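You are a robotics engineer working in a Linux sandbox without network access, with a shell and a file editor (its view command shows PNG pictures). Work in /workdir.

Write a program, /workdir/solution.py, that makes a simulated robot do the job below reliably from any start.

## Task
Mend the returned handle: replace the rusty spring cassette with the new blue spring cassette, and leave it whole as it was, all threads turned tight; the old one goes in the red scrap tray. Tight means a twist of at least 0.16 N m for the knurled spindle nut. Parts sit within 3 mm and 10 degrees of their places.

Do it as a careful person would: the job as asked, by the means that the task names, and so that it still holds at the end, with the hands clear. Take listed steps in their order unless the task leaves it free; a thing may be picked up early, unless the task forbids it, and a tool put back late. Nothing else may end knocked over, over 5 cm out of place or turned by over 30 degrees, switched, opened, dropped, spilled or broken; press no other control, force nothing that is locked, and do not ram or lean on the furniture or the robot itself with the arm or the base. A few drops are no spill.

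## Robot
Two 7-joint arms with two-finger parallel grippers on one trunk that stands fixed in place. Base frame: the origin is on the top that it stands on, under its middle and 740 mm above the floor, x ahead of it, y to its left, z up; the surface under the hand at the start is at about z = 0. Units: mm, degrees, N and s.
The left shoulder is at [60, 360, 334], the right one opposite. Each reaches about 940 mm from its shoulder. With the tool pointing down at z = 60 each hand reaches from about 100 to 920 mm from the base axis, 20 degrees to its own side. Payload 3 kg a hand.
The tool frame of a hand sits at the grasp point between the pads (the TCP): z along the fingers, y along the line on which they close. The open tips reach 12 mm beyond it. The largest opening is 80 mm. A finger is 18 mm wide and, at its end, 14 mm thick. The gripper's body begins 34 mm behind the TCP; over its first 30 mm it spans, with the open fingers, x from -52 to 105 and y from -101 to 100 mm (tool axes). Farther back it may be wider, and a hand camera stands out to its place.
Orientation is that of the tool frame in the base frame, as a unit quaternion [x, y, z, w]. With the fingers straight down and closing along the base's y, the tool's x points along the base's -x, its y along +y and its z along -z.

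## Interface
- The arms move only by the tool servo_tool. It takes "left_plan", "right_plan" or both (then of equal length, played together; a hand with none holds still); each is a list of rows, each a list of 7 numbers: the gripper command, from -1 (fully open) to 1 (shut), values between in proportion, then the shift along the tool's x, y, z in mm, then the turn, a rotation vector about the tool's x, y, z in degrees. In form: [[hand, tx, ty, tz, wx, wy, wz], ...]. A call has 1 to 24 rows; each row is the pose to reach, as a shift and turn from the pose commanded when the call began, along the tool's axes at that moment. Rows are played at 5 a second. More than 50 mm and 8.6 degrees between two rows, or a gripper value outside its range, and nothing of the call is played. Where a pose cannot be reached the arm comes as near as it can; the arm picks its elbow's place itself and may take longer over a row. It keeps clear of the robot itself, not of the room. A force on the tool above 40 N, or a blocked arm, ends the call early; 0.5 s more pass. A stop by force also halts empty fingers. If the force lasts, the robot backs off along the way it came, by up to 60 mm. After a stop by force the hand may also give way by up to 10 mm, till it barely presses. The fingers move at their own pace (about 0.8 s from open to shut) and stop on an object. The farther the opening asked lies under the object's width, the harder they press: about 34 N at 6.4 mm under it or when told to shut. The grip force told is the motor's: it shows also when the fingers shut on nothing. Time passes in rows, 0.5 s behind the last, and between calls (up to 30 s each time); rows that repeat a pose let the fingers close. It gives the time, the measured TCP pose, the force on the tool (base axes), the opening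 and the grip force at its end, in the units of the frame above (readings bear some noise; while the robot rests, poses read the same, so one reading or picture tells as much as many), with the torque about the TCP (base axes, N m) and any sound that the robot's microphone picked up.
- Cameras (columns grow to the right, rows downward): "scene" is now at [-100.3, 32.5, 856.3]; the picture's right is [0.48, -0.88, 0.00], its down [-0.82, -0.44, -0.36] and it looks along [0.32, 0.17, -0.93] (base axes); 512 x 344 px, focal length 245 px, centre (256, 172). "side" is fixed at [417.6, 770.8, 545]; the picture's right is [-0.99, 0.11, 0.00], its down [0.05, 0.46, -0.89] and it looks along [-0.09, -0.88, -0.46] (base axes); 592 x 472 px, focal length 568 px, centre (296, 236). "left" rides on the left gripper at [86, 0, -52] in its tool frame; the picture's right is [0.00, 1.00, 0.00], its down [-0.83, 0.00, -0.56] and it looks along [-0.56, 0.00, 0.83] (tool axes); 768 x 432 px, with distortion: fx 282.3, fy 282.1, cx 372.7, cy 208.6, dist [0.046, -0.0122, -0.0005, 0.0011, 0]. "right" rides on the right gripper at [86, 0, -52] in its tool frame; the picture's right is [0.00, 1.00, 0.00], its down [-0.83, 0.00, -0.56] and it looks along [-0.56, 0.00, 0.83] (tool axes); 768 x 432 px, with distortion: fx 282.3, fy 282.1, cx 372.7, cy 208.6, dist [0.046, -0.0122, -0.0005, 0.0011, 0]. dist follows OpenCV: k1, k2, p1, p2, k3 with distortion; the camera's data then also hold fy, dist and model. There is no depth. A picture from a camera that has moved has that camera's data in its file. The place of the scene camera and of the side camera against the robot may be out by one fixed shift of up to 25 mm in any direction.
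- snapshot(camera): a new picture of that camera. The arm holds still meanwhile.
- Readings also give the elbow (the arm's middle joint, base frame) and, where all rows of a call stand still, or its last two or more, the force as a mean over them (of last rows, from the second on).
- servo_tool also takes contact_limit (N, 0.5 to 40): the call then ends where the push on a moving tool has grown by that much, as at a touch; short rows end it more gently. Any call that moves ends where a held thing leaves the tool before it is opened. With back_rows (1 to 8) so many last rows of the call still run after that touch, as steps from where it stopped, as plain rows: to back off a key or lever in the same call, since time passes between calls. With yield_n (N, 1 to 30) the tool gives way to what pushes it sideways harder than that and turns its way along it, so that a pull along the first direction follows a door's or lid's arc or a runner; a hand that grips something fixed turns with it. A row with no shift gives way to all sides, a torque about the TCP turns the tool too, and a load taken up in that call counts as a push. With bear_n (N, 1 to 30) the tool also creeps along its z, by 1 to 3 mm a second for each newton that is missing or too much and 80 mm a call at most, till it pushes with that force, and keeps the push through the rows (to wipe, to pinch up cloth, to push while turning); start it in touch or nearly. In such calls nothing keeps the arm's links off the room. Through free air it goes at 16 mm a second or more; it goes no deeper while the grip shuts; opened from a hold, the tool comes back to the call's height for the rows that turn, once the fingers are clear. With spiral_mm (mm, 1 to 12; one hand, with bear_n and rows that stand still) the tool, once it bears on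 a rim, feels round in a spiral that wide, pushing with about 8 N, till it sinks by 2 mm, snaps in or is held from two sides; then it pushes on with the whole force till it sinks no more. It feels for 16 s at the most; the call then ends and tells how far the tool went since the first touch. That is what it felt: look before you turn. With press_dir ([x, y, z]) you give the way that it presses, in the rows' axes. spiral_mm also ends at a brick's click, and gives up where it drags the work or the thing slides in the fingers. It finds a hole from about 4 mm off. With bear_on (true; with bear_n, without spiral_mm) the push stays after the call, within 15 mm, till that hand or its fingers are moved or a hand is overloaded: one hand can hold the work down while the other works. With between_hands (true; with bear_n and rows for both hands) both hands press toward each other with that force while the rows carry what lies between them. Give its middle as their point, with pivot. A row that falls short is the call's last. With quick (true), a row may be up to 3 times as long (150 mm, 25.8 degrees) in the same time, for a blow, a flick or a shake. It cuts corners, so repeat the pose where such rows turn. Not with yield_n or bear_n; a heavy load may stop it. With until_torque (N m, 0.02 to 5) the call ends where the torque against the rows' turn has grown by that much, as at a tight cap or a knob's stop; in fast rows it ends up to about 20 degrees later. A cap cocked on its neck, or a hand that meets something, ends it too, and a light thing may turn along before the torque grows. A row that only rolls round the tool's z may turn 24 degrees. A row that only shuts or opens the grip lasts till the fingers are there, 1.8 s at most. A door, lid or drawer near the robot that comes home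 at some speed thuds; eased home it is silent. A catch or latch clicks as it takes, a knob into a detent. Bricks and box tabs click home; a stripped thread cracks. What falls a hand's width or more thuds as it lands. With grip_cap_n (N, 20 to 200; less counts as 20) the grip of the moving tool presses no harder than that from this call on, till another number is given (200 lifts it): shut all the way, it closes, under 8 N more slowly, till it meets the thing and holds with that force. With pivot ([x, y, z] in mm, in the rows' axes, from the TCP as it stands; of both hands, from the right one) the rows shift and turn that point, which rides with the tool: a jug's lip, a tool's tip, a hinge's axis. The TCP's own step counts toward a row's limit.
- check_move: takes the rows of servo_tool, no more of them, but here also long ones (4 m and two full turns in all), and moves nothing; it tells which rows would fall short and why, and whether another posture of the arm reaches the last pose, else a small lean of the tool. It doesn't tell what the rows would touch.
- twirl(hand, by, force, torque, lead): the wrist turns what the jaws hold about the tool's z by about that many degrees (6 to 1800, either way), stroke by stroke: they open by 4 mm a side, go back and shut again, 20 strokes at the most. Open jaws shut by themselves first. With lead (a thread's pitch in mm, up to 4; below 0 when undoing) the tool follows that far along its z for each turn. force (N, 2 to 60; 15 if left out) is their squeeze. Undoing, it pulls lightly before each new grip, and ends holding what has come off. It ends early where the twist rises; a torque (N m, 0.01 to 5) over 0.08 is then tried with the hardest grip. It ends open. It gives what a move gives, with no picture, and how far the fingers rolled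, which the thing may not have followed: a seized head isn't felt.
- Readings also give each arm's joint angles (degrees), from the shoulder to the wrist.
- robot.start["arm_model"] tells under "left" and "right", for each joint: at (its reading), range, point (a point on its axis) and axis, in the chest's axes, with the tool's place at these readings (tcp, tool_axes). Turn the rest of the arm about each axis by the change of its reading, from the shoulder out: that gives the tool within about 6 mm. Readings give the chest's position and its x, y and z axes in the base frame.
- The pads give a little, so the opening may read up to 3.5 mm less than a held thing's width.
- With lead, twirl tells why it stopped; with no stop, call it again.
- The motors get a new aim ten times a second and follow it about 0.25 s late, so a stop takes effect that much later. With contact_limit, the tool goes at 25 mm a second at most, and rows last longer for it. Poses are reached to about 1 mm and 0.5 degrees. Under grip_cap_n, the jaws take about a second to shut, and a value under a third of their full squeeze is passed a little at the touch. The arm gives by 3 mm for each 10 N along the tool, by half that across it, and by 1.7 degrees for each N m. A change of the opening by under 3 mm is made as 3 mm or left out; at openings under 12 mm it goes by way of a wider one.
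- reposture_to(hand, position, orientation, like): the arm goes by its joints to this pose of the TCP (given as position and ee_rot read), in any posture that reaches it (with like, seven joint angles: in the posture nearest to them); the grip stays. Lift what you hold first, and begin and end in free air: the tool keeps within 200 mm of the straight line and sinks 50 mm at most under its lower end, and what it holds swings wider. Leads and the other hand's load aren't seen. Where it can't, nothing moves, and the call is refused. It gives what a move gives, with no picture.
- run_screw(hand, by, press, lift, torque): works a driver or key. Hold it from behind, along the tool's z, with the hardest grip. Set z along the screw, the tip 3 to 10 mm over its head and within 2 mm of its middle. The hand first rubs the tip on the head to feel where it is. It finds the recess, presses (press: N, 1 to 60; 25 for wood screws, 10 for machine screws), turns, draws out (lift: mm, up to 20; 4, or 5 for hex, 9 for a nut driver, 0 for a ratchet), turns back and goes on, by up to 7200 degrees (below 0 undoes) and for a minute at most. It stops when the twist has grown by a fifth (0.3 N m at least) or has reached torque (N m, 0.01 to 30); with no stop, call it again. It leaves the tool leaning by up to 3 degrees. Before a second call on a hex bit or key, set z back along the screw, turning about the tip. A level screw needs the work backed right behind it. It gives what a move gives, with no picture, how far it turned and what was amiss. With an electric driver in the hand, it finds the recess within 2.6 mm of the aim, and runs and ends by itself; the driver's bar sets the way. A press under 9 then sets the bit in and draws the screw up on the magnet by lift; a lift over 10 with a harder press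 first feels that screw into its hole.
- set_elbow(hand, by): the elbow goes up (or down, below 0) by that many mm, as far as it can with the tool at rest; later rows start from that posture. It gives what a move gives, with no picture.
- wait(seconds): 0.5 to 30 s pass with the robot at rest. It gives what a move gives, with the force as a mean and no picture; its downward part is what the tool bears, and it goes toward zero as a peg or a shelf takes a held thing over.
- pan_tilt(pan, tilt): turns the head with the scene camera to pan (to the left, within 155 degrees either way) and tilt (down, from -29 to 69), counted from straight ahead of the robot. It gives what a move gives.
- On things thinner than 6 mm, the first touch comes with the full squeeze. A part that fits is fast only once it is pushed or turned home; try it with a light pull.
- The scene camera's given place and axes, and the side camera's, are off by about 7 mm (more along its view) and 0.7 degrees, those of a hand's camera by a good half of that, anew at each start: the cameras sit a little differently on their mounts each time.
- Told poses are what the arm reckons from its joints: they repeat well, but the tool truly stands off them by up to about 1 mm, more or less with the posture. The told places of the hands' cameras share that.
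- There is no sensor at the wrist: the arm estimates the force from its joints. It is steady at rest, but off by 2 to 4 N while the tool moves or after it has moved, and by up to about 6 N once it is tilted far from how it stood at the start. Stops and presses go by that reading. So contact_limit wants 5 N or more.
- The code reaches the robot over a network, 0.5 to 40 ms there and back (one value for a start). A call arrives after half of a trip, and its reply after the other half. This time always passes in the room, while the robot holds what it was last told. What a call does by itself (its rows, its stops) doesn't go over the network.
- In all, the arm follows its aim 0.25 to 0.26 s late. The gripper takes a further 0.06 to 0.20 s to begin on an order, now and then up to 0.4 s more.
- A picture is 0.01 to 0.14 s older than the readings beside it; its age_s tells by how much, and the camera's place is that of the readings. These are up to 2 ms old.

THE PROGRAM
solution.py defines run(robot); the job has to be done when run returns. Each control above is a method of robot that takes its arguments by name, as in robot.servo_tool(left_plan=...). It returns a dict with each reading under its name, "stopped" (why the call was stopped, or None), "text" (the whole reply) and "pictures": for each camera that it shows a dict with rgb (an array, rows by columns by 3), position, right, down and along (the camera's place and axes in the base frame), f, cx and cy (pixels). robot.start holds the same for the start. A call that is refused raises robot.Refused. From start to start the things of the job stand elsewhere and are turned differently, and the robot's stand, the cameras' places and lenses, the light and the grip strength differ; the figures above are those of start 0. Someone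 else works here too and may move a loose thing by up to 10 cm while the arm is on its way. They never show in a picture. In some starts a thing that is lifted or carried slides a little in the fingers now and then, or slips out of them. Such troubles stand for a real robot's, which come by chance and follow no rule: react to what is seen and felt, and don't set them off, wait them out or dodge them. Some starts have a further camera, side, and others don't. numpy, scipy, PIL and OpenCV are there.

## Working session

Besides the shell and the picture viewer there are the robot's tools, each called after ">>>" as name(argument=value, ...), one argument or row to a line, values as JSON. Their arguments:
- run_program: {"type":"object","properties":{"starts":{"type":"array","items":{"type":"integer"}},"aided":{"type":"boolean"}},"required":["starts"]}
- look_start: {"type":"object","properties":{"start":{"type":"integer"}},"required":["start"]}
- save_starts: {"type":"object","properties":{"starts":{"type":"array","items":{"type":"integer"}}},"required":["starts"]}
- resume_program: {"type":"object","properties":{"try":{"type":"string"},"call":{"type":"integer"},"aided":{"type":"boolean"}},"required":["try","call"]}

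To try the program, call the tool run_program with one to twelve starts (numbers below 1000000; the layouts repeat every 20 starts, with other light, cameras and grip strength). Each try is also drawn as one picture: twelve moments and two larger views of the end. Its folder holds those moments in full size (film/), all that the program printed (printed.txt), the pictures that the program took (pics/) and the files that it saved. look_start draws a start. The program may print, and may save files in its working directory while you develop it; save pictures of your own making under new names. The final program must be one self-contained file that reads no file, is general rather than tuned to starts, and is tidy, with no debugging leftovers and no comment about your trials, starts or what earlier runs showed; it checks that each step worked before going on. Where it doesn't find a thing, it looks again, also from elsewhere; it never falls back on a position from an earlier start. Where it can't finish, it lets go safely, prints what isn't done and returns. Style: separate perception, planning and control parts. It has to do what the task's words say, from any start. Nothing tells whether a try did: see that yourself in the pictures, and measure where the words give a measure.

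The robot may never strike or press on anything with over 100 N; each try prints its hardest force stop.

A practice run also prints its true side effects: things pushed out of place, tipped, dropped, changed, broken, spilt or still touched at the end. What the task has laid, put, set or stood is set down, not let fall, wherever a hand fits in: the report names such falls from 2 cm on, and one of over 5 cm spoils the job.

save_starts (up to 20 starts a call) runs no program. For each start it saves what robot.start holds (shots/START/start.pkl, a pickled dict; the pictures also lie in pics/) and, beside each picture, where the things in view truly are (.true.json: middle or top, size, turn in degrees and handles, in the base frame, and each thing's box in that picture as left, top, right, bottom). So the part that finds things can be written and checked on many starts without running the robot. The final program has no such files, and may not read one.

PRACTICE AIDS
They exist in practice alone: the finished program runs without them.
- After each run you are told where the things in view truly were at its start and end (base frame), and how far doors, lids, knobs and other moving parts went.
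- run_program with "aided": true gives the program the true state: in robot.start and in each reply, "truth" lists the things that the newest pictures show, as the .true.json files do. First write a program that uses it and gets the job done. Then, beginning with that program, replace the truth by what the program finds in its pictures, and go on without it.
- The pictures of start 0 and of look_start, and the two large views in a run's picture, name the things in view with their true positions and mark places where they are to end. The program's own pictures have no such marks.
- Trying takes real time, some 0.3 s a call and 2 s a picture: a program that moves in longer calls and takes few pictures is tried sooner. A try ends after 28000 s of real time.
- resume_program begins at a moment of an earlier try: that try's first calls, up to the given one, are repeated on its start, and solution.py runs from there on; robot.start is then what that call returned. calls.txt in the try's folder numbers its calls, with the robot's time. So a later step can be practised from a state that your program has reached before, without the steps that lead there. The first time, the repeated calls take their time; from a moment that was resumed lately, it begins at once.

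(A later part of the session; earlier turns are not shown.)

```bash
cd /workdir; cat src/a_head.py src/b_perception.py
```

```text
"""Mend the returned handle: swap its rusty spring cassette for the new blue one.

The stack on the square spindle is, from below: spring cassette, stop cam, knurled nut, dust cup.
Units are mm, degrees, N and s. Poses are 4 x 4 matrices in the base frame unless named otherwise.
The file has four parts: what the things look like, perception, planning and control.
"""
import contextlib
import itertools
from dataclasses import dataclass

import cv2
import numpy as np
from scipy.ndimage import gaussian_filter1d
from scipy.optimize import least_squares
from scipy.spatial.transform import Rotation


class Trouble(Exception):
    """A step could not be done."""


class Mishap(Trouble):
    """Something went wrong that another try may put right."""


class Blocked(Mishap):
    """The arm did not get to where it was sent."""


# ======================================================================================
# Poses
# ======================================================================================

def shift(x, y, z):
    pose = np.eye(4)
    pose[:3, 3] = x, y, z
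    return pose


def turn(x, y, z):
    pose = np.eye(4)
    pose[:3, :3] = Rotation.from_rotvec([x, y, z], degrees=True).as_matrix()
    return pose


def frame(place, yaw=0.0):
    return shift(*place) @ turn(0, 0, yaw)


def tool_pose(place, yaw, lean=0.0):
    """Fingers down, the camera toward yaw + 180; a lean tips the fingers toward the camera's side."""
    return frame(place, yaw) @ turn(0, 180, 0) @ turn(0, lean, 0)


def raised(pose, height):
    return shift(0, 0, height) @ pose


def inverse(pose):
    return np.linalg.inv(pose)


def carry(pose, points):
    """Points (n, 3) moved by one pose or by a stack of them."""
    return points @ np.swapaxes(pose[..., :3, :3], -1, -2) + pose[..., None, :3, 3]


def heading(pose):
    return float(np.degrees(np.arctan2(pose[1, 0], pose[0, 0])))


def tilt(pose):
    return float(np.degrees(np.arccos(min(1.0, abs(pose[2, 2])))))


def wrap(angle):
    return (angle + 180.0) % 360.0 - 180.0


def apart(a, b):
    """Level distance between two poses."""
    return float(np.linalg.norm(a[:2, 3] - b[:2, 3]))


def rotation_vector(pose):
    return Rotation.from_matrix(pose[:3, :3]).as_rotvec(degrees=True)


def grid(half_x, half_y, step):
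    x, y = np.meshgrid(np.arange(-half_x, half_x + 1e-6, step), np.arange(-half_y, half_y + 1e-6, step))
    return np.c_[x.ravel(), y.ravel(), np.zeros(x.size)]


# ======================================================================================
# The things
# ======================================================================================
# An outline is an array of edge points, one row each: place (3), level outward normal (2), the
# height of the wall under the edge, the colour channel, and whether the inside is higher (1) or
# lower (-1) in that channel, or either (0).

LIGHT, BLUE, YELLOW, RED = range(4)


def ring(radius, z, channel, sign, count, wall=0.0, skip=0.0):
    angle = np.radians(np.linspace(skip, 360 - skip, count, endpoint=bool(skip)))
    c, s = np.cos(angle), np.sin(angle)
    return np.c_[radius * c, radius * s, np.full(count, z), c, s, np.tile([wall, channel, sign], (count, 1))]


def side(start, end, z, channel, sign, count, wall=0.0):
    """A straight edge with the inside to its left."""
    start, along = np.array(start, float), np.subtract(end, start)
    points = start + np.linspace(0.15, 0.85, count)[:, None] * along
    normal = np.array([along[1], -along[0]]) / np.linalg.norm(along)
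    return np.c_[points, np.tile([z, *normal, wall, channel, sign], (count, 1))]


def oblong(x0, x1, y0, y1, z, channel, sign, count, wall=0.0):
    corners = [(x0, y0), (x1, y0), (x1, y1), (x0, y1)]
    return np.vstack([side(corners[i], corners[(i + 1) % 4], z, channel, sign, count, wall) for i in range(4)])


def lug(root, reach, half, z, channel, sign):
    corners = [(root, -half), (reach, -half), (reach, half), (root, half)]
    return np.vstack([side(corners[i], corners[i + 1], z, channel, sign, 6, z) for i in range(3)])


@dataclass(frozen=True, eq=False)
class Part:
    """A loose round part. Its frame is under its middle, with x toward the lug, if it has one."""
    name: str
    radius: float
    height: float
    reach: float          # radius with the lug
    rise: float           # how far above its underside the finger tips take it
    rests: tuple          # heights at which its underside may rest on the spindle, its seat first
    lug_way: float        # its yaw in the handle
    rings: np.ndarray     # the edges that look the same however it is turned
    marks: np.ndarray     # the edges that show how it is turned

    @property
    def seat(self):
        return self.rests[0]

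    @property
    def keyed(self):
        return len(self.marks) > 0

    @property
    def opening(self):
        """How wide the jaws open to go round it."""
        return 2 * self.radius + 20

    @property
    def outline(self):
        return np.vstack([self.rings, self.marks])

    @property
    def flip(self):
        """From its frame to the frame that it seems to have when it lies upside down, and back."""
        return shift(0, 0, self.height) @ turn(180, 0, 0)


def cassette(name, channel, sign):
    rings = np.vstack([ring(18.7, 13, channel, sign, 36, wall=13, skip=18), ring(16.0, 13, channel, -1, 24),
                       ring(7.5, 13, channel, 1, 12)])
    marks = np.vstack([lug(18.7, 24.0, 3.5, 12, channel, sign), oblong(-4.2, 4.2, -4.2, 4.2, 13, channel, -sign, 4)])
    return Part(name, 18.7, 13, 24.3, 3.5, (80, SQUARE_TOP, STUD_TOP), -90, rings, marks)


# The handle's frame is on the bench under the spindle, with y toward the yellow label.
HOLDER_FOOT = 8.0
PLATE_TOP = 80.0
SQUARE_TOP = 101.0
STUD_TOP = 110.0
LABEL = oblong(-12, 12, 40, 80, PLATE_TOP, YELLOW, 1, 10)
HOLDER = np.vstack([LABEL, side((-55, 150), (-55, -150), 8, LIGHT, -1, 16, wall=8),
                    side((-55, -150), (55, -150), 8, LIGHT, -1, 6, wall=8),
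                    side((55, -150), (55, 150), 8, LIGHT, -1, 16, wall=8),
                    side((55, 150), (-55, 150), 8, LIGHT, -1, 6, wall=8)])
PLATE = np.vstack([LABEL] + [side((32 * s, y * s), (32 * s, (y + 60) * s), PLATE_TOP, LIGHT, 1, 8)
                             for s in (-1, 1) for y in (-92, 32)])
THREAD_PITCH = 1.0
THREAD_TURNS = 6.2

NO_MARKS = np.zeros((0, 8))
NEW = cassette("blue spring cassette", BLUE, 1)
OLD = cassette("rusty spring cassette", RED, 0)
CAM = Part("stop cam", 13.2, 9, 22.5, 1.8, (93, SQUARE_TOP, STUD_TOP), 90,
           ring(13.2, 8.6, YELLOW, 1, 36, wall=8.2, skip=30),
           np.vstack([lug(13.2, 22.0, 5.0, 7, YELLOW, 1), oblong(-4.25, 4.25, -4.25, 4.25, 9, YELLOW, -1, 5)]))
NUT = Part("spindle nut", 12.8, 12, 13, 1.8, (102, 102 + THREAD_TURNS * THREAD_PITCH), 0,
           np.vstack([ring(12.8, 12, LIGHT, 0, 32, wall=12), ring(3.3, 12, LIGHT, -1, 20)]), NO_MARKS)
CUP = Part("dust cup", 28, 40, 28, 16, (80,), 0,
           np.vstack([ring(28, 38, channel, 1, 48, wall=38) for channel in (YELLOW, LIGHT)]), NO_MARKS)

TRAY = oblong(-55, 55, -75, 75, 26, RED, 1, 10, wall=26)
TRAY_FLOOR = 4.0

# The leaflet's frame is under the middle of its front edge, with x away from the reader. Its print is
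# given as patches (left, right, bottom, top, brightness) on the sloping board.
LEAFLET_SLOPE = turn(0, 30, 0)
LEAFLET_PRINT = [(195, -70, 280, 296, -1), (-62, -192, 48, 90, -1), (-55, -180, 126, 136, -1),
                 (80, 0, 72, 84, -1), (20, -35, 46, 64, -1), (180, 115, 192, 210, -1), (95, -195, 144, 154, -1),
                 (198, 130, 14, 32, -1), (-58, -195, 14, 32, 1), (-58, -195, 102, 118, 1), (95, -45, 14, 30, 1),
                 (95, -45, 118, 136, 1), (195, 108, 146, 172, 1), (95, -195, 226, 240, 1), (-85, -200, 280, 298, 1)]


# ======================================================================================
# Perception
# ======================================================================================

class View:
    """One picture of a hand camera: colour channels, and where points of the room lie in it."""

    def __init__(self, picture, mount_error):
        rgb = picture["rgb"].astype(np.float32)
        middle = rgb[: rgb.shape[0] * 2 // 3].reshape(-1, 3)[::5]
        plain = middle[middle.sum(1) > np.percentile(middle.sum(1), 45)]
        cast = np.median(plain / (plain.mean(1, keepdims=True) + 1), axis=0)
        rgb = cv2.GaussianBlur(rgb / (cast * np.median(plain.mean(1)) + 1), (0, 0), 0.6)
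        r, g, b = np.moveaxis(rgb, 2, 0)
        self.rgb = rgb
        self.channels = np.stack([np.sqrt((r + g + b) / 3), b - r, (r + g) / 2 - b, 1.5 * (r - g)], axis=-1)
        axes = np.array([picture["right"], picture["down"], picture["along"]], float).T
        self.told = np.eye(4)
        self.told[:3, :3] = Rotation.from_matrix(axes).as_matrix()
        self.told[:3, 3] = picture["position"]
        self.lens = picture["f"], picture.get("fy", picture["f"]), picture["cx"], picture["cy"]
        self.distortion = np.array(picture.get("dist", np.zeros(5)), float)
        self.correct(mount_error)

    def correct(self, mount_error):
        self.pose = self.told @ shift(*mount_error[:3]) @ turn(*mount_error[3:])
        self.place = self.pose[:3, 3]

    def project(self, points):
        local = (points - self.place) @ self.pose[:3, :3]
        depth = np.maximum(local[..., 2], 1.0)
        x, y = np.clip(local[..., 0] / depth, -1.6, 1.6), np.clip(local[..., 1] / depth, -1.2, 1.2)
        k1, k2, p1, p2, k3 = self.distortion
        r2 = x * x + y * y
        stretch = 1 + r2 * (k1 + r2 * (k2 + r2 * k3))
        fx, fy, cx, cy = self.lens
        return np.stack([cx + fx * (x * stretch + 2 * p1 * x * y + p2 * (r2 + 2 * x * x)),
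                         cy + fy * (y * stretch + 2 * p2 * x * y + p1 * (r2 + 2 * y * y))], axis=-1)

    def inside(self, pixels):
        rows, columns = self.channels.shape[:2]
        u, v = pixels[..., 0], pixels[..., 1]
        return (u >= 1) & (u < columns - 2) & (v >= 1) & (v < rows - 2)

    def sample(self, pixels, channel):
        """Interpolated values of the given channels; outside the picture those of its border."""
        rows, columns = self.channels.shape[:2]
        u, v = np.clip(pixels[..., 0], 0, columns - 1.001), np.clip(pixels[..., 1], 0, rows - 1.001)
        i, j = v.astype(int), u.astype(int)
        a, b, c = v - i, u - j, self.channels
        return ((c[i, j, channel] * (1 - b) + c[i, j + 1, channel] * b) * (1 - a)
                + (c[i + 1, j, channel] * (1 - b) + c[i + 1, j + 1, channel] * b) * a)

    def pixel_size(self, points):
        return np.linalg.norm(points - self.place, axis=-1) / self.lens[0]

    def seen_edges(self, outline, pose, offsets=0.0):
        """Places and normals of an outline's edges; a wall that faces the camera ends at its foot."""
        normals = outline[:, 3:5] @ pose[:3, :2].T
        points = carry(pose, outline[:, :3]) + offsets
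        facing = ((self.place - points) * normals).sum(-1) > 0
        return points - (facing * outline[:, 5])[..., None] * pose[:3, 2], normals


def contrast_scores(view, outline, pose, offsets, width=1.2):
    """How well the outline fits the picture (up to 1) with its pose moved by each of the offsets."""
    channel, sign = outline[:, 6].astype(int), outline[:, 7]
    scores = []
    for chunk in np.array_split(offsets, len(offsets) // 1500 + 1):
        points, normals = view.seen_edges(outline, pose, chunk[:, None])
        across = normals * np.maximum(width, view.pixel_size(points))[..., None]
        inner, outer = view.project(points - across), view.project(points + across)
        step = view.sample(inner, channel) - view.sample(outer, channel)
        step = np.where(sign == 0, 0.6 * np.abs(step), step * sign)
        scores.append((np.tanh(step / 0.15) * view.inside(outer)).mean(1))
    return np.concatenate(scores)


def best_turn(view, outline, pose, yaws, offsets, width=1.2):
    """The best of the pose's variants, turned by the yaws and moved by the offsets, with its score."""
    table = np.array([contrast_scores(view, outline, pose @ turn(0, 0, yaw), offsets, width) for yaw in yaws])
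    i, j = np.unravel_index(table.argmax(), table.shape)
    return shift(*offsets[j]) @ pose @ turn(0, 0, yaws[i]), table[i, j]


def find_edges(view, outline, pose, reach):
    """For each edge point: the pixel of the strongest fitting edge across it, its normal, its strength."""
    points, normals = view.seen_edges(outline, pose)
    pixels = view.project(points)
    along = view.project(points + 0.5 * np.cross(pose[:3, 2], normals)) - pixels
    across = np.c_[-along[:, 1], along[:, 0]] / (np.linalg.norm(along, axis=1, keepdims=True) + 1e-9)
    across *= np.sign(((view.project(points + 0.5 * normals) - pixels) * across).sum(1))[:, None]
    steps = np.arange(-reach - 3, reach + 3.01, 0.25)
    profile = view.sample(pixels[:, None] + steps[:, None] * across[:, None], outline[:, 6:7].astype(int))
    fall = -gaussian_filter1d(profile, 2.5, axis=1, order=1, mode="nearest") * 12
    fall = np.where(outline[:, 7:8] == 0, np.abs(fall), fall * outline[:, 7:8])
    peak = (fall > np.roll(fall, 1, 1)) & (fall >= np.roll(fall, -1, 1)) & (np.abs(steps) <= reach)
    best = np.argmax(fall * peak * (1 - 0.4 * (steps / reach) ** 2), axis=1).clip(1, len(steps) - 2)
    before, strength, after = (fall[np.arange(len(best)), best + k] for k in (-1, 0, 1))
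    place = steps[best] + 0.125 * (before - after) / np.minimum(before - 2 * strength + after, -1e-9)
    found = peak[np.arange(len(best)), best] & view.inside(pixels)
    return pixels + np.where(found, place, 0)[:, None] * across, across, np.where(found, strength, 0)


def fit_edges(views, outline, pose_of, spread, reaches=(3, 2, 1.5), faint=0.04):
    """Fit parameters, each expected within its spread of zero, so that the outline lies on the edges.

    Returns the parameters and the share of the outline that then lies on an edge.
    """
    spread = np.array(spread, float)
    values = np.zeros(len(spread))

    def misses(values):
        pose = pose_of(values)
        return np.concatenate([((view.project(view.seen_edges(outline, pose)[0]) - pixels) * across).sum(1)
                               for view, (pixels, across, _) in zip(views, edges)])

    for reach in reaches:
        pose = pose_of(values)
        edges = [find_edges(view, outline, pose, reach) for view in views]
        strength = np.concatenate([edge[2] for edge in edges])
        weight = np.clip(strength / (3 * faint), 0, 1) * (strength > faint)
        scale = reach / 4

        def residuals(values):
            miss = misses(values)
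            return np.r_[weight * np.sign(miss) * np.sqrt(np.log1p((miss / scale) ** 2)), values / spread]

        values = least_squares(residuals, values, x_scale=spread, max_nfev=25).x
    return values, float(np.mean((np.abs(misses(values)) < 1.0) & (strength > faint)))


def fit_level(views, outline, pose, **options):
    """Refine the place and yaw of a thing whose height is known."""
    def pose_of(v):
        return shift(v[0], v[1], 0) @ pose @ turn(0, 0, v[2])

    values, share = fit_edges(views, outline, pose_of, (5, 5, 10), **options)
    return pose_of(values), share


def peaks(offsets, scores, count, spacing):
    """The best few offsets that lie apart from one another."""
    scores, chosen = scores.copy(), []
    while len(chosen) < count and np.isfinite(scores.max()):
        chosen.append(offsets[scores.argmax()])
        scores[np.linalg.norm(offsets - chosen[-1], axis=1) < spacing] = -np.inf
    return chosen


def find_part(view, part, near, span, allowed=None):
    """The part's pose, standing at the height of the pose near and within span of it, and the fit's share."""
    step = float(np.clip(view.pixel_size(near[:3, 3]) * 1.5, 1.2, 2.2))
    offsets = grid(span, span, step)
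    offsets = offsets[view.inside(view.project(near[:3, 3] + offsets + [0, 0, part.height]))]
    if allowed is not None and len(offsets):
        offsets = offsets[allowed(near[:3, 3] + offsets)]
    if not len(offsets):
        return near, 0.0
    scores = contrast_scores(view, part.rings[::2], near, offsets)
    yaws = np.arange(0, 360, 6.0) if part.keyed else [0.0]
    tries = [best_turn(view, part.outline, shift(*offset) @ near, yaws, grid(step, step, step / 2))
             for offset in peaks(offsets, scores, 3, part.radius / 2)]
    pose, share = fit_level([view], part.outline, max(tries, key=lambda found: found[1])[0])
    return (pose if part.keyed else frame(pose[:3, 3], heading(near))), share


def find_on_spindle(view, part, handle):
    """The part's pose on the spindle, at its seat or caught higher up, and the fit's share."""
    def at(height):
        yaws = np.arange(0, 360, 5.0) if part.keyed else [0.0]
        pose, _ = best_turn(view, part.outline, raised(handle, height), yaws, grid(1, 1, 1))
        values, share = fit_edges([view], part.outline, lambda v: shift(*v[:3]) @ pose @ turn(0, 0, v[3]),
                                  (0.4, 0.4, 0.4, 10))
        return frame(raised(handle, height)[:3, 3], heading(pose) + values[3] * part.keyed), share

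    return max(map(at, part.rests), key=lambda found: found[1] + 0.1 * (found[0][2, 3] == part.seat))


def colour_blobs(view, channel, least, height, area_range):
    """Level patches of a colour at a height, of about the given area, as poses with y along their length."""
    colour = view.channels[..., channel] / (view.rgb.mean(-1) + 0.15)
    mask = cv2.morphologyEx((colour > least).astype(np.uint8), cv2.MORPH_CLOSE, np.ones((3, 3), np.uint8))
    fx, fy, cx, cy = view.lens
    matrix = np.array([[fx, 0, cx], [0, fy, cy], [0, 0, 1.0]])
    found = []
    for contour in cv2.findContours(mask, cv2.RETR_EXTERNAL, cv2.CHAIN_APPROX_SIMPLE)[0]:
        flat = cv2.undistortPoints(contour.astype(np.float64), matrix, view.distortion)[:, 0]
        rays = np.c_[flat, np.ones(len(flat))] @ view.pose[:3, :3].T
        if len(rays) < 4 or rays[:, 2].max() > -0.2:
            continue
        points = view.place + rays * ((height - view.place[2]) / rays[:, 2:])
        (x, y), (width, length), angle = cv2.minAreaRect(points[:, :2].astype(np.float32))
        if area_range[0] < width * length < area_range[1]:
            found.append(frame((x, y, 0), wrap(2 * (angle + (90 if width > length else 0))) / 2))
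    return found


def find_handle(view):
    """The handle in its holder, found by its yellow label; None if it isn't seen."""
    tries = [best_turn(view, HOLDER, label @ turn(0, 0, way + yaw) @ shift(0, -60, 0), [0.0], grid(4, 4, 2), 3.0)
             for label in colour_blobs(view, YELLOW, 0.45, PLATE_TOP, (550, 1400))
             for way in (0, 180) for yaw in np.arange(-8, 9, 2.0)]
    if not tries:
        return None
    pose, score = max(tries, key=lambda found: found[1])
    return fit_level([view], HOLDER, pose)[0] if score > 0.5 else None


def find_tray(view, last=None):
    """The red tray, where it was last or elsewhere; None if it isn't seen."""
    guesses = colour_blobs(view, RED, 0.6, 20, (13000, 26000)) + ([] if last is None else [last])
    tries = [fit_level([view], TRAY, tray, reaches=(10, 5, 2.5)) for tray in guesses]
    pose, share = max(tries, key=lambda found: found[1], default=(None, 0))
    return pose if share > 0.4 else None


def find_leaflet(views, handle):
    """The leaflet that stands behind the handle, found by its print; None if it isn't seen."""
    patches = [(np.c_[np.zeros(14), np.tile(np.linspace(left, right, 7), 2), np.repeat([bottom + 2, top - 2], 7)],
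                np.full(14, shade)) for left, right, bottom, top, shade in LEAFLET_PRINT]
    spots = carry(LEAFLET_SLOPE, np.vstack([patch[0] for patch in patches]))
    shades = np.concatenate([patch[1] for patch in patches])

    def scores(pose, offsets):
        total = 0.0
        for view in views:
            pixels = view.project(carry(pose, spots) + offsets[:, None])
            seen = view.inside(pixels)
            light = np.minimum(view.sample(pixels, LIGHT), 1.1)
            count = seen.sum(1, keepdims=True) + 1e-6
            light = (light - (light * seen).sum(1, keepdims=True) / count) * seen
            total = total + (light * shades).sum(1) / np.sqrt(((light ** 2).sum(1) + 0.3) * len(shades))
        return total / len(views)

    pose, score = handle @ shift(200, 0, 0), 0.0
    for offsets, yaws in ((grid(144, 240, 12), np.arange(-32, 33, 4)), (grid(12, 12, 3), np.arange(-4, 5))):
        table = np.array([scores(pose @ turn(0, 0, yaw), offsets) for yaw in yaws])
        i, j = np.unravel_index(table.argmax(), table.shape)
        pose, score = shift(*offsets[j]) @ pose @ turn(0, 0, yaws[i]), table[i, j]
    return pose if score > 0.35 else None


def calibrate(views, handle):
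    """From close views of the handle from several sides: the camera's mount error and the handle's pose."""
    label = np.array([[0, 60, PLATE_TOP]])
    seen = [view.project(carry(best_turn(view, PLATE, handle, [0.0], grid(14, 14, 1))[0], label)) for view in views]
    spread = np.array([4, 4, 4, 0.4, 0.4, 0.4, 10, 10, 2])

    def pose_of(values):
        for view in views:
            view.correct(values[:6])
        return shift(*values[6:8], 0) @ handle @ turn(0, 0, values[8])

    def label_misses(values):
        middle = carry(pose_of(values), label)
        return np.r_[np.ravel([view.project(middle) - pixel for view, pixel in zip(views, seen)]) / 2, values / spread]

    rough = least_squares(label_misses, np.zeros(9)).x
    values, share = fit_edges(views, PLATE, lambda values: pose_of(rough + values), spread, reaches=(6, 3, 2, 1.5))
    return (rough + values)[:6], pose_of(rough + values), share
```

```bash
cd /workdir; cat src/c_planning.py
```

```text
# ======================================================================================
# Planning
# ======================================================================================

HOVER = 75.0                                    # the hand looks at its work from this far back
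DRAWN_IN = np.array([0.0, -30, 0, 140, 0, 70, 0])
CLOSEST = 3.0                                   # least gap between the arm and the room
ELBOW_ROOM = 24.0                               # the robot keeps its arms this much farther apart
RELAY = 4.0                                     # what it costs to set a part down and take it anew
SWEEP = 4.0                                     # what it costs to take a part from aside
WIDEST = 80.0
MEETING = (360.0, 0.0, 390.0)                   # where one hand passes a part to the other
OTHER = {"left": "right", "right": "left"}
FINGER_BALLS, FOREARM_BALLS = 16, 13
LEANS = (0, 10, -10, 20, -20, 30, 40)
EVERY_WAY = np.arange(0, 360, 15)
CAMERA_PLACE, CAMERA_AXIS = np.array([86.0, 0, -52]), np.array([-0.56, 0, 0.83])
STRAIGHT_DOWN = 34                              # the lean at which the camera looks straight down


def part_balls(part):
    """Balls (x, y, z, radius) that cover a part, in its frame."""
    size = min(part.height / 2, 7.0)
    angles = np.radians(np.arange(0, 360, 30))
    rim = (part.radius - size + 2) * np.c_[np.cos(angles), np.sin(angles)]
    return np.array([(x, y, z, size) for x, y in [*rim, (0, 0), (part.reach - size, 0)] for z in (size, part.height - size)])


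def hand_balls(opening):
    """Balls (x, y, z, radius) that cover the hand, in the tool frame; those of the fingers come first."""
    half = opening / 2
    fingers = [(x, s * (half + y), z, r) for s in (-1, 1) for x in (-3, 3)
               for y, z, r in ((7, 5, 7), (8, -6, 8), (14, -18, 10), (20, -28, 11))]
    body = [(x, y, z, 16) for x in (-15, 15) for y in np.linspace(-86, 86, 8) for z in (-50, -78, -106)]
    block = [(-45, y, z, 9) for y in (-9, 9) for z in (-41, -62)]
    camera = [(86, 0, -52, 21), (66, 0, -74, 11), (46, 0, -90, 11)]
    wrist = [(0, 0, z, 48) for z in (-135, -175, -215)]
    return np.array(fingers + body + block + camera + wrist, float)


class Chain:
    """The kinematics of one arm. Its methods take stacks of postures, in degrees."""

    def __init__(self, model, chest):
        self.zero = np.array(model["at"], float)
        self.low, self.high = np.array(model["range"], float).T
        self.points = carry(chest, np.array(model["point"], float))
        self.axes = np.array(model["axis"], float) @ chest[:3, :3].T
        self.axes /= np.linalg.norm(self.axes, axis=1, keepdims=True)
        self.tool = chest @ shift(*model["tcp"])
        self.tool[:3, :3] = chest[:3, :3] @ Rotation.from_matrix(np.transpose(model["tool_axes"])).as_matrix()
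        self.shoulder = self.points[1]

    def forward(self, joints):
        """The tool's poses, and a point on and the direction of each joint's axis."""
        joints = np.atleast_2d(joints)
        link, points, axes = np.tile(np.eye(4), (len(joints), 1, 1)), [], []
        for point, axis, angles in zip(self.points, self.axes, (joints - self.zero).T):
            points.append(link[:, :3, :3] @ point + link[:, :3, 3])
            axes.append(link[:, :3, :3] @ axis)
            step = np.tile(np.eye(4), (len(joints), 1, 1))
            step[:, :3, :3] = Rotation.from_rotvec(np.outer(angles, axis), degrees=True).as_matrix()
            step[:, :3, 3] = point - step[:, :3, :3] @ point
            link = link @ step
        return link @ self.tool, np.stack(points, 1), np.stack(axes, 1)

    def usual_postures(self, tools, swivel=0.0):
        """Rough postures with the elbow up, from which to solve for the tool poses."""
        x, y = (tools[:, :2, 3] - 200 * tools[:, :2, 2] - self.shoulder[:2]).T
        bearing = np.degrees(np.arctan2(y, x)) * self.axes[0, 2]
        joints = np.tile([0.0, 10, swivel, 130, 0, 40, 0], (len(tools), 1))
        joints[:, 0] = bearing - swivel
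        error = np.swapaxes(self.forward(joints)[0], 1, 2)[:, :3, :3] @ tools[:, :3, :3]
        roll = np.degrees(np.arctan2(error[:, 1, 0] - error[:, 0, 1], error[:, 0, 0] + error[:, 1, 1]))
        joints[:, 6] = roll * np.sign(self.axes[6] @ self.tool[:3, 2])
        return joints

    def solve(self, tools, joints):
        """Postures for the tool poses, near the given ones, and how far they keep from the joints' ends."""
        joints, middle = np.array(joints, float), (self.low[6] + self.high[6]) / 2
        for _ in range(25):
            poses, points, axes = self.forward(joints)
            twist = Rotation.from_matrix(tools[:, :3, :3] @ np.swapaxes(poses[:, :3, :3], 1, 2)).as_rotvec()
            error = np.c_[(tools - poses)[:, :3, 3] / 300, twist]
            if np.abs(error).max() < 1e-4:
                break
            rates = np.concatenate([np.cross(axes, poses[:, None, :3, 3] - points) / 300, axes], axis=2)
            change = (rates @ np.linalg.solve(np.swapaxes(rates, 1, 2) @ rates + 1e-3 * np.eye(6),
                                              error[..., None]))[..., 0]
            joints += np.degrees(change * np.minimum(1, 0.4 / (np.abs(change).max(1, keepdims=True) + 1e-9)))
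            joints[:, :6] = joints[:, :6].clip(self.low[:6], self.high[:6])
        joints[:, 6] = middle + wrap(joints[:, 6] - middle)
        slack = np.minimum(joints - self.low, self.high - joints).min(1)
        return joints, np.where(np.abs(error).max(1) < 2e-3, slack, -1.0)

    def roll_to_middle(self, joints):
        """The turn about the tool's z that brings the last joint to the middle of its range."""
        return ((self.low[6] + self.high[6]) / 2 - joints[6]) * np.sign(self.axes[6] @ self.tool[:3, 2])

    def drawn_in(self, joints):
        """The posture with the hand high and near the shoulder, facing the same way."""
        return np.r_[joints[0] + joints[2], DRAWN_IN[1:6], joints[6]].clip(self.low + 5, self.high - 5)

    def parked(self, spot):
        """The posture with the hand out to the side, and the slim side of the shoulder toward a spot close by."""
        x, y = spot[:2] - self.shoulder[:2]
        bearing = np.clip(np.degrees(np.arctan2(y, x)) * self.axes[0, 2], -40, 100) if np.hypot(x, y) < 280 else 40
        return np.array([bearing, -10, -50 - bearing, 115, 0, 65, 0])

    def balls(self, joints):
        """The tool's poses, and the centres and radii of balls that cover the forearm and the upper arm."""
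        poses, points, axes = self.forward(joints)
        shoulder, elbow, wrist = points[:, 1], points[:, 3], points[:, 5]
        forearm = axes[:, 4] * np.sign(((wrist - elbow) * axes[:, 4]).sum(1, keepdims=True))
        balls = [(wrist - back * forearm, radius) for back, radius in ((0, 55), (240, 60), (310, 60))]
        balls += [(wrist - back * forearm + s * out * axes[:, 5], radius) for s in (-1, 1)
                  for back, out, radius in ((0, 78, 52), (60, 85, 42), (120, 70, 42), (180, 30, 55))]
        balls += [(elbow + s * 55 * axes[:, 3], 60) for s in (-1, 1)]
        balls += [(shoulder + share * (points[:, 2] - shoulder), 62) for share in (0.35, 0.7)]
        balls += [(shoulder + s * 72 * axes[:, 1], 60) for s in (-1, 1)]
        return poses, np.stack([centre for centre, _ in balls], 1), np.array([radius for _, radius in balls], float)

    def forearm(self, joints):
        """The centres and radii of the balls that cover the forearm."""
        _, centres, radii = self.balls(joints)
        return centres[:, :FOREARM_BALLS], radii[:FOREARM_BALLS]


def box(pose, x0, x1, y0, y1, z0, z1):
    middle = shift((x0 + x1) / 2, (y0 + y1) / 2, (z0 + z1) / 2)
    return inverse(pose @ middle), np.array([x1 - x0, y1 - y0, z1 - z0]) / 2, 0.0


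def drum(pose, radius, z0, z1):
    return inverse(pose @ shift(0, 0, (z0 + z1) / 2)), np.array([radius, (z1 - z0) / 2]), 0.0


def ball(centre, radius):
    return shift(*-centre), np.zeros(3), radius


def gaps(solids, centres, radii):
    """For each set of balls (n, k, 3): its least distance from the solids."""
    least = np.full(len(centres), np.inf)
    for into, half, rounding in solids:
        local = np.abs(centres @ into[:3, :3].T + into[:3, 3])
        if len(half) == 2:
            local = np.stack([np.hypot(local[..., 0], local[..., 1]), local[..., 2]], axis=-1)
        beyond = local - half
        distance = np.linalg.norm(np.maximum(beyond, 0), axis=-1) + np.minimum(beyond.max(-1), 0)
        least = np.minimum(least, (distance - rounding - radii).min(-1))
    return least


class Room:
    """What is known of the bench: the fixed things, and where the loose parts lie."""

    def __init__(self, chains):
        self.chains = chains
        self.handle = self.tray = self.leaflet = None
        self.parts = {}
        self.make_way(np.zeros(3))

    def make_way(self, spot):
        """Choose for each arm how it waits while the other works at the spot."""
        self.parking = {side: chain.parked(spot) for side, chain in self.chains.items()}

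    def clamps(self):
        return [] if self.handle is None else [box(self.handle, -50, 50, y - 14, y + 14, 0, 94) for y in (-100, 100)]

    def trunk(self):
        """The robot's mast and the feet of its arms."""
        here = np.eye(4)
        solids = [drum(here, 48, 0, 85), box(here, -170, 78, -28, 28, 84, 108),
                  box(shift(-15, 0, 100) @ turn(0, -10, 0), -18, 18, -16, 16, 0, 800)]
        for chain in self.chains.values():
            foot = shift(*chain.shoulder[:2], 0)
            solids += [box(foot, -155, 0, -95, 95, 0, 100), drum(foot, 103, 0, 141), drum(foot, 64, 141, 390)]
        return solids

    def furniture(self):
        if self.handle is None:
            return [box(np.eye(4), 130, 1000, -700, 700, 0, 275)]
        solids = self.clamps() + [box(self.handle, *size) for size in (
            (-56, 56, -151, 151, 0, 8), (-36, 36, -124, 124, 0, PLATE_TOP - 1), (-80, 0, -13, 13, 0, 40),
            (-4, 4, -4, 4, 0, 110))]
        solids += [box(self.handle, 225, 800, -900, 900, 0, 140), box(self.handle, 385, 800, -900, 900, 0, 900)]
        if self.leaflet is None:
            solids.append(box(self.handle @ shift(70, 0, 0) @ LEAFLET_SLOPE, 0, 300, -330, 330, 0, 310))
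        else:
            solids += [box(self.leaflet @ LEAFLET_SLOPE, -6, 10, -215, 215, 0, 312),
                       box(self.leaflet, 40, 200, -215, 215, 0, 70)]
        if self.tray is not None:
            solids += [box(self.tray, *size, 0, 27) for size in (
                (-57, -50, -77, 77), (50, 57, -77, 77), (-57, 57, -77, -70), (-57, 57, 70, 77))]
        return solids

    def loose(self, without):
        return [drum(pose, part.reach, 0, part.height) for part, pose in self.parts.items() if part not in without]

    def parked_arm(self, working):
        chain = self.chains[OTHER[working]]
        _, centres, radii = chain.balls(self.parking[OTHER[working]])
        return ([ball(centre, radius + ELBOW_ROOM) for centre, radius in zip(centres[0], radii)]
                + [drum(shift(*chain.shoulder[:2], 0), 60 + ELBOW_ROOM, 140, 390)])

    def stacked(self):
        return [part for part, pose in self.parts.items() if self.handle is not None and apart(pose, self.handle) < 6]

    def over_handle(self, pose):
        return self.handle is not None and bool((np.abs((inverse(self.handle) @ pose)[:2, 3]) < (60, 130)).all())

    def set_handle(self, handle):
        """Take a better pose for the handle, and with it for the parts on its spindle."""
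        self.parts.update({part: handle @ inverse(self.handle) @ self.parts[part] for part in self.stacked()})
        self.handle = handle

    def ground(self, part, places):
        """The height of what the part would lie on at each of the places (n, 3); nan where it can't lie."""
        heights = np.where(self.open_bench(places, 2, list(self.parts)), 0.0, np.nan)
        for pose, half, height in ((self.tray, (45, 65), TRAY_FLOOR), (self.handle, (55, 150), HOLDER_FOOT),
                                   (self.handle, (34, 120), PLATE_TOP)):
            heights[(np.abs(carry(inverse(pose), places)[:, :2]) < half).all(1)] = height
        for pose in [self.handle] + [pose for other, pose in self.parts.items() if other is not part]:
            heights[np.linalg.norm(places[:, :2] - pose[:2, 3], axis=1) < 15] = np.nan
        return heights

    def open_bench(self, places, gap, without=()):
        """Which of the places (n, 3) have that much free bench round them."""
        solids = self.trunk() + self.furniture() + self.loose(without) + [box(self.tray, -57, 57, -77, 77, 0, 27)]
        return gaps(solids, places[:, None] * [1, 1, 0] + [0, 0, 6], gap) > 0


@dataclass
class Goal:
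    """The poses in which a part may end, and what each costs."""
    places: np.ndarray
    costs: np.ndarray
    kind: str = "bench"

    @classmethod
    def among(cls, kind, spots, costs, yaws):
        places = np.array([spot @ turn(0, 0, yaw) for spot in spots for yaw in yaws])
        return cls(places, np.repeat(np.array(costs, float), len(yaws)), kind)


@dataclass
class Leg:
    """One carry of a part: by which arm, with which grip (the tool's pose in the part's frame), and where to.

    In a tight place the wide open jaws come down aside of the part and sweep it to their middle.
    """
    side: str
    grip: np.ndarray
    aside: float
    opening: float
    goal: Goal
    cost: float

    def tool(self, pose):
        return pose @ self.grip @ shift(0, self.aside, 0)


class Planner:
    """Chooses arm, grip, places and ways that keep clear of the room."""

    def __init__(self, room):
        self.room = room
        self.shunned = {side: [] for side in room.chains}       # postures in which an arm was blocked

    def shun(self, side, posture):
        self.shunned[side].append(posture)

    def clearance(self, side, joints, opening, solids, load=None):
        """For each posture the gap between the arm, with its load (balls in the tool frame), and the solids."""
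        chain = self.room.chains[side]
        hand = hand_balls(opening) if load is None else np.vstack([hand_balls(opening), load])
        return np.minimum(gaps(solids, carry(chain.forward(joints)[0], hand[:, :3]), hand[:, 3]),
                          gaps(solids, *chain.forearm(joints)))

    def stances(self, side, tools, opening, part=None, back=HOVER):
        """For each tool pose: what it costs to work there (inf if the arm can't), and the posture to look from."""
        room, chain = self.room, self.room.chains[side]
        on_spindle = room.handle is not None and apart(tools[0], room.handle) < 10
        loose = room.loose([part] + room.stacked() * on_spindle)
        solids = room.trunk() + room.parked_arm(side) + room.furniture() + loose
        (fingers, body), hovers = np.split(hand_balls(opening), [FINGER_BALLS]), tools @ shift(0, 0, -back)
        gap = np.min([gaps(solids, carry(tools @ shift(0, 0, -back * share), body[:, :3]), body[:, 3])
                      for share in (0, 0.33, 0.67, 1)], axis=0)
        gap = np.minimum(gap, (carry(tools, body[:, :3])[..., 2] - body[:, 3]).min(1))
        beside_fingers = solids if tools[0, 2, 3] < PLATE_TOP else room.clamps() + loose
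        gap = np.minimum(gap, gaps(beside_fingers, carry(tools, fingers[:, :3]), fingers[:, 3]))
        costs, postures = np.full(len(tools), np.inf), np.zeros((len(tools), 7))
        free = np.flatnonzero(gap > CLOSEST)
        for swivel in (0, -45, 45) if len(free) else ():
            low, low_slack = chain.solve(tools[free], chain.usual_postures(tools[free], swivel))
            high, high_slack = chain.solve(hovers[free], low)
            slack = np.where(np.abs(high - low).max(1) < 40, np.minimum(low_slack, high_slack), -1)
            least = np.minimum.reduce([gap[free]] + [gaps(solids, *chain.forearm(joints)) for joints in (low, high)])
            cost = (np.maximum(0, 18 - slack) / 5) ** 2 + (np.maximum(0, 16 - least) / 5) ** 2 + abs(swivel) / 60
            cost += 5 * sum(np.abs(high - posture).max(1) < 20 for posture in self.shunned[side])
            cost[(slack < 8) | (least < CLOSEST)] = np.inf
            better = cost < costs[free]
            costs[free[better]], postures[free[better]] = cost[better], high[better]
        return costs, postures

    def sights(self, side, spot, distance, lean, start):
        """Postures from which the camera looks at the spot from that far off, the handiest first."""
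        back = shift(*-(CAMERA_PLACE + distance * CAMERA_AXIS))
        yaws = EVERY_WAY if distance < 300 else np.array([0, -15, 15, -30, 30])
        costs, postures = self.stances(side, np.array([tool_pose(spot, yaw, lean) @ back for yaw in yaws]), WIDEST, back=0)
        costs += np.abs(postures - start).max(1) / 200 if distance < 300 else np.abs(yaws) / 10
        return [postures[i] for i in np.argsort(costs) if costs[i] < 6]

    def calibration_postures(self, side, start):
        """Postures for close views of the handle from as many sides as the arm can."""
        spot = (self.room.handle @ shift(0, 30, PLATE_TOP))[:3, 3]
        slanted = sorted(self.sights(side, spot, 185, 0, start), key=lambda joints: joints[6])
        chosen = [slanted[i] for i in sorted(set(np.linspace(0, len(slanted) - 1, 4).astype(int))) if slanted]
        if chosen and abs(chosen[0][6] - start[6]) > abs(chosen[-1][6] - start[6]):
            chosen.reverse()
        return self.sights(side, spot, 200, STRAIGHT_DOWN - 4, start)[:1] + chosen

    def spindle(self, part):
        yaws = [part.lug_way] if part.keyed else EVERY_WAY
        return Goal.among("spindle", [raised(self.room.handle, part.seat)], [0], yaws)

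    def plate(self, part):
        """The nut's or the cam's waiting place on the handle's plate."""
        spot = self.room.handle @ shift(0, {NUT: 54, CAM: -58}[part], PLATE_TOP)
        return Goal.among("plate", [spot], [0], [part.lug_way] if part.keyed else EVERY_WAY)

    def tray(self, part):
        offsets = grid(14, 28, 14)
        spots = [self.room.tray @ shift(x, y, TRAY_FLOOR) for x, y, _ in offsets]
        return Goal.among("tray", spots, np.linalg.norm(offsets, axis=1) / 20, EVERY_WAY[::2])

    def bench(self, part):
        """Free places on the bench, the roomy ones near the handle first."""
        room = self.room
        spots = grid(160, 400, 40) + [260, 0, 0]
        spots = spots[room.open_bench(spots, part.reach + 20, [part])]
        cramped = sum(~room.open_bench(spots, gap, [part]) for gap in (60, 75, 90))
        crowded = sum(np.linalg.norm(spots - pose[:3, 3], axis=1) < 170
                      for other, pose in room.parts.items() if other is not part and pose[2, 3] < 2)
        detour = sum(np.linalg.norm(spots - pose[:3, 3], axis=1) for pose in (room.handle, room.parts.get(part, room.handle)))
        costs = detour / 300 + 0.5 * cramped + 2 * crowded
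        return Goal.among("bench", [shift(*spot) for spot in spots], costs, EVERY_WAY[::2])

    @staticmethod
    def grips(part, lean=0, lug_free=False, yaws=EVERY_WAY):
        """Tool poses in the part's frame, with their costs. In the handle the fingers must keep off the lug."""
        off_square = np.abs(wrap(2 * yaws)) / 2 * part.keyed
        usable = (off_square <= 30) | lug_free
        tips = part.rise + 9 * np.sin(np.radians(abs(lean)))
        grips = [tool_pose((0, 0, tips + 3), yaw, lean) @ shift(0, 0, -9) for yaw in yaws[usable]]
        return np.array(grips), abs(lean) / 10 + 0.4 * np.minimum(off_square[usable] / 30, 2) ** 2

    def best_place(self, side, part, grip, goal, start=None):
        """Where in the goal the arm best puts the part with that grip: cost, the part's pose, posture above it."""
        best = np.inf, None, None
        order = np.argsort(goal.costs)
        for batch in np.array_split(order, len(order) // 200 + 1):
            if goal.costs[batch[0]] >= best[0]:
                break
            costs, postures = self.stances(side, goal.places[batch] @ grip, part.opening, part)
            costs += goal.costs[batch] + (0 if start is None else np.abs(postures - start).max(1) / 200)
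            if costs.min() < best[0]:
                best = costs.min(), goal.places[batch[costs.argmin()]], postures[costs.argmin()]
        return best

    def direct_leg(self, side, part, goal):
        """The best way in which the arm takes the part from where it lies to the goal; None if it can't."""
        stacked = part in self.room.stacked()
        leans = (0,) if goal.kind == "spindle" or (stacked and part is not OLD) else LEANS
        lug_free = not (goal.kind == "spindle" or stacked)
        best, least = None, np.inf
        for way, lean in itertools.product((0, -1, 1) if lug_free else (0,), leans):
            if SWEEP * abs(way) + abs(lean) / 10 + goal.costs.min() >= least:
                continue
            grips, costs = self.grips(part, lean, lug_free, np.arange(0, 360, 5) if way else EVERY_WAY)
            opening = WIDEST if way else part.opening
            toward_lug = -way * grips[:, 0, 1]
            asides = way * (opening / 2 - 3.5 - np.maximum(part.radius, (part.reach + 1) * toward_lug))
            tools = self.room.parts[part] @ grips @ np.array([shift(0, aside, 0) for aside in asides])
            costs = costs + SWEEP * abs(way) + self.stances(side, tools, opening, part)[0]
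            for i in np.argsort(costs)[:len(costs) if len(goal.places) == 1 else 1]:
                if costs[i] + goal.costs.min() < least:
                    cost = costs[i] + self.best_place(side, part, grips[i], goal)[0]
                    if cost < least:
                        best, least = Leg(side, grips[i], asides[i], opening, goal, cost), cost
        return best

    def handover(self, sides, part, goal):
        """The places on the bench from which one of the arms can take the part on to the goal."""
        grips, grip_costs = self.grips(part)
        bench, onward = self.bench(part), np.inf
        for side in sides:
            costs = grip_costs + [self.best_place(side, part, grip, goal)[0] for grip in grips]
            if np.isfinite(costs.min()):
                there = self.stances(side, bench.places @ grips[costs.argmin()], part.opening, part)[0]
                onward = np.minimum(onward, there + costs.min())
        costs = bench.costs + 2 * onward
        return Goal(bench.places[np.isfinite(costs)], costs[np.isfinite(costs)])

    def next_leg(self, part, goal, fitter):
        """The next carry toward the goal. Only the arm called fitter works on the spindle."""
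        def best(sides, goal):
            legs = [self.direct_leg(side, part, goal) for side in sides] if len(goal.places) else []
            return min(filter(None, legs), key=lambda leg: leg.cost + 3 * (leg.side != fitter), default=None)

        takers = [fitter] if part in self.room.stacked() else list(self.room.chains)
        bringers = [fitter] if goal.kind == "spindle" else list(self.room.chains)
        direct = best([side for side in takers if side in bringers], goal)
        if direct and direct.cost < RELAY + 2:
            return direct
        relay = best(takers, self.handover(bringers, part, goal))
        return direct if direct and (relay is None or direct.cost < relay.cost + RELAY) else relay

    def meeting(self, giver, part, grip):
        """How the giver passes an upside down part to the other hand, in the air and with the jaws crossed.

        Returns the new grip, and for each arm its tool pose and the posture from which it goes there.
        """
        toward_giver = np.sign(self.room.chains[giver].shoulder[1])
        places = np.array([shift(*MEETING) @ turn(-90 * toward_giver, 0, 0) @ turn(0, 0, roll) for roll in EVERY_WAY])
        places = np.vstack([places, places])
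        yaws = heading(part.flip @ grip) + np.repeat([-90, 90], len(EVERY_WAY))
        grips = self.grips(part, 0, True, yaws)[0]
        tools = {giver: places @ grip, OTHER[giver]: places @ part.flip @ grips}
        stances = {side: self.stances(side, tools[side], WIDEST) for side in tools}
        best = np.argmin(sum(costs for costs, _ in stances.values()))
        return grips[best], {side: (tools[side][best], stances[side][1][best]) for side in tools}

    def fitter(self):
        """The arm that stands better to the whole length of the handle."""
        tools = np.vstack([self.room.handle @ shift(0, y, 120) @ self.grips(NUT)[0] for y in (-90, 0, 90)])
        return min(self.room.chains, key=lambda side: np.minimum(self.stances(side, tools, 50)[0], 5).mean())

    def route(self, side, start, goal, opening, load=None):
        """Postures that lead from one to the other, clear of the room; None if there are none.

        If no way keeps well clear of the robot too, that is left to the robot, which guards itself.
        """
        room, ends = self.room, np.array([start, goal])
        things = room.furniture() + room.loose([])
        for solids in (things + room.trunk() + room.parked_arm(side), things):
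            wanted = min(20.0, self.clearance(side, ends, opening, solids, load).min() - 2)
            best, widest = None, min(CLOSEST, wanted)
            for way in self.detours(room.chains[side], ends):
                stops = [start] + way + [goal]
                path = [np.linspace(a, b, int(np.abs(b - a).max() / 3) + 2) for a, b in zip(stops, stops[1:])]
                gap = self.clearance(side, np.vstack(path), opening, solids, load).min()
                if gap >= wanted:
                    return stops[1:]
                if gap > widest:
                    best, widest = stops[1:], gap
            if best is not None:
                return best
        return None

    @staticmethod
    def detours(chain, ends):
        """Lists of postures to pass between the two ends, the plain ones first."""
        tools, lifts = chain.forward(ends)[0], []
        for height, outward in itertools.product((150, 200, 260, 330, 400), (0, 90)):
            lifted = tools.copy()
            lifted[:, 2, 3] = np.maximum(tools[:, 2, 3], height)
            lifted[:, 0, 3] += outward * (tools[:, 0, 3] < 200)
            joints, slack = chain.solve(lifted, ends.clip(chain.low + 12, chain.high - 12))
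            useful = (slack > 2) & (np.abs(lifted - tools).max((1, 2)) > 10) & (np.abs(joints - ends).max(1) < 70)
            lifts.append([[joints[i]] * int(useful[i]) for i in (0, 1)])
        drawn_in = [chain.drawn_in(joints) for joints in ends]
        for middle in ([], drawn_in[:1], drawn_in[1:], drawn_in):
            for leaving, arriving in [([], [])] + lifts:
                yield leaving + middle + arriving
```

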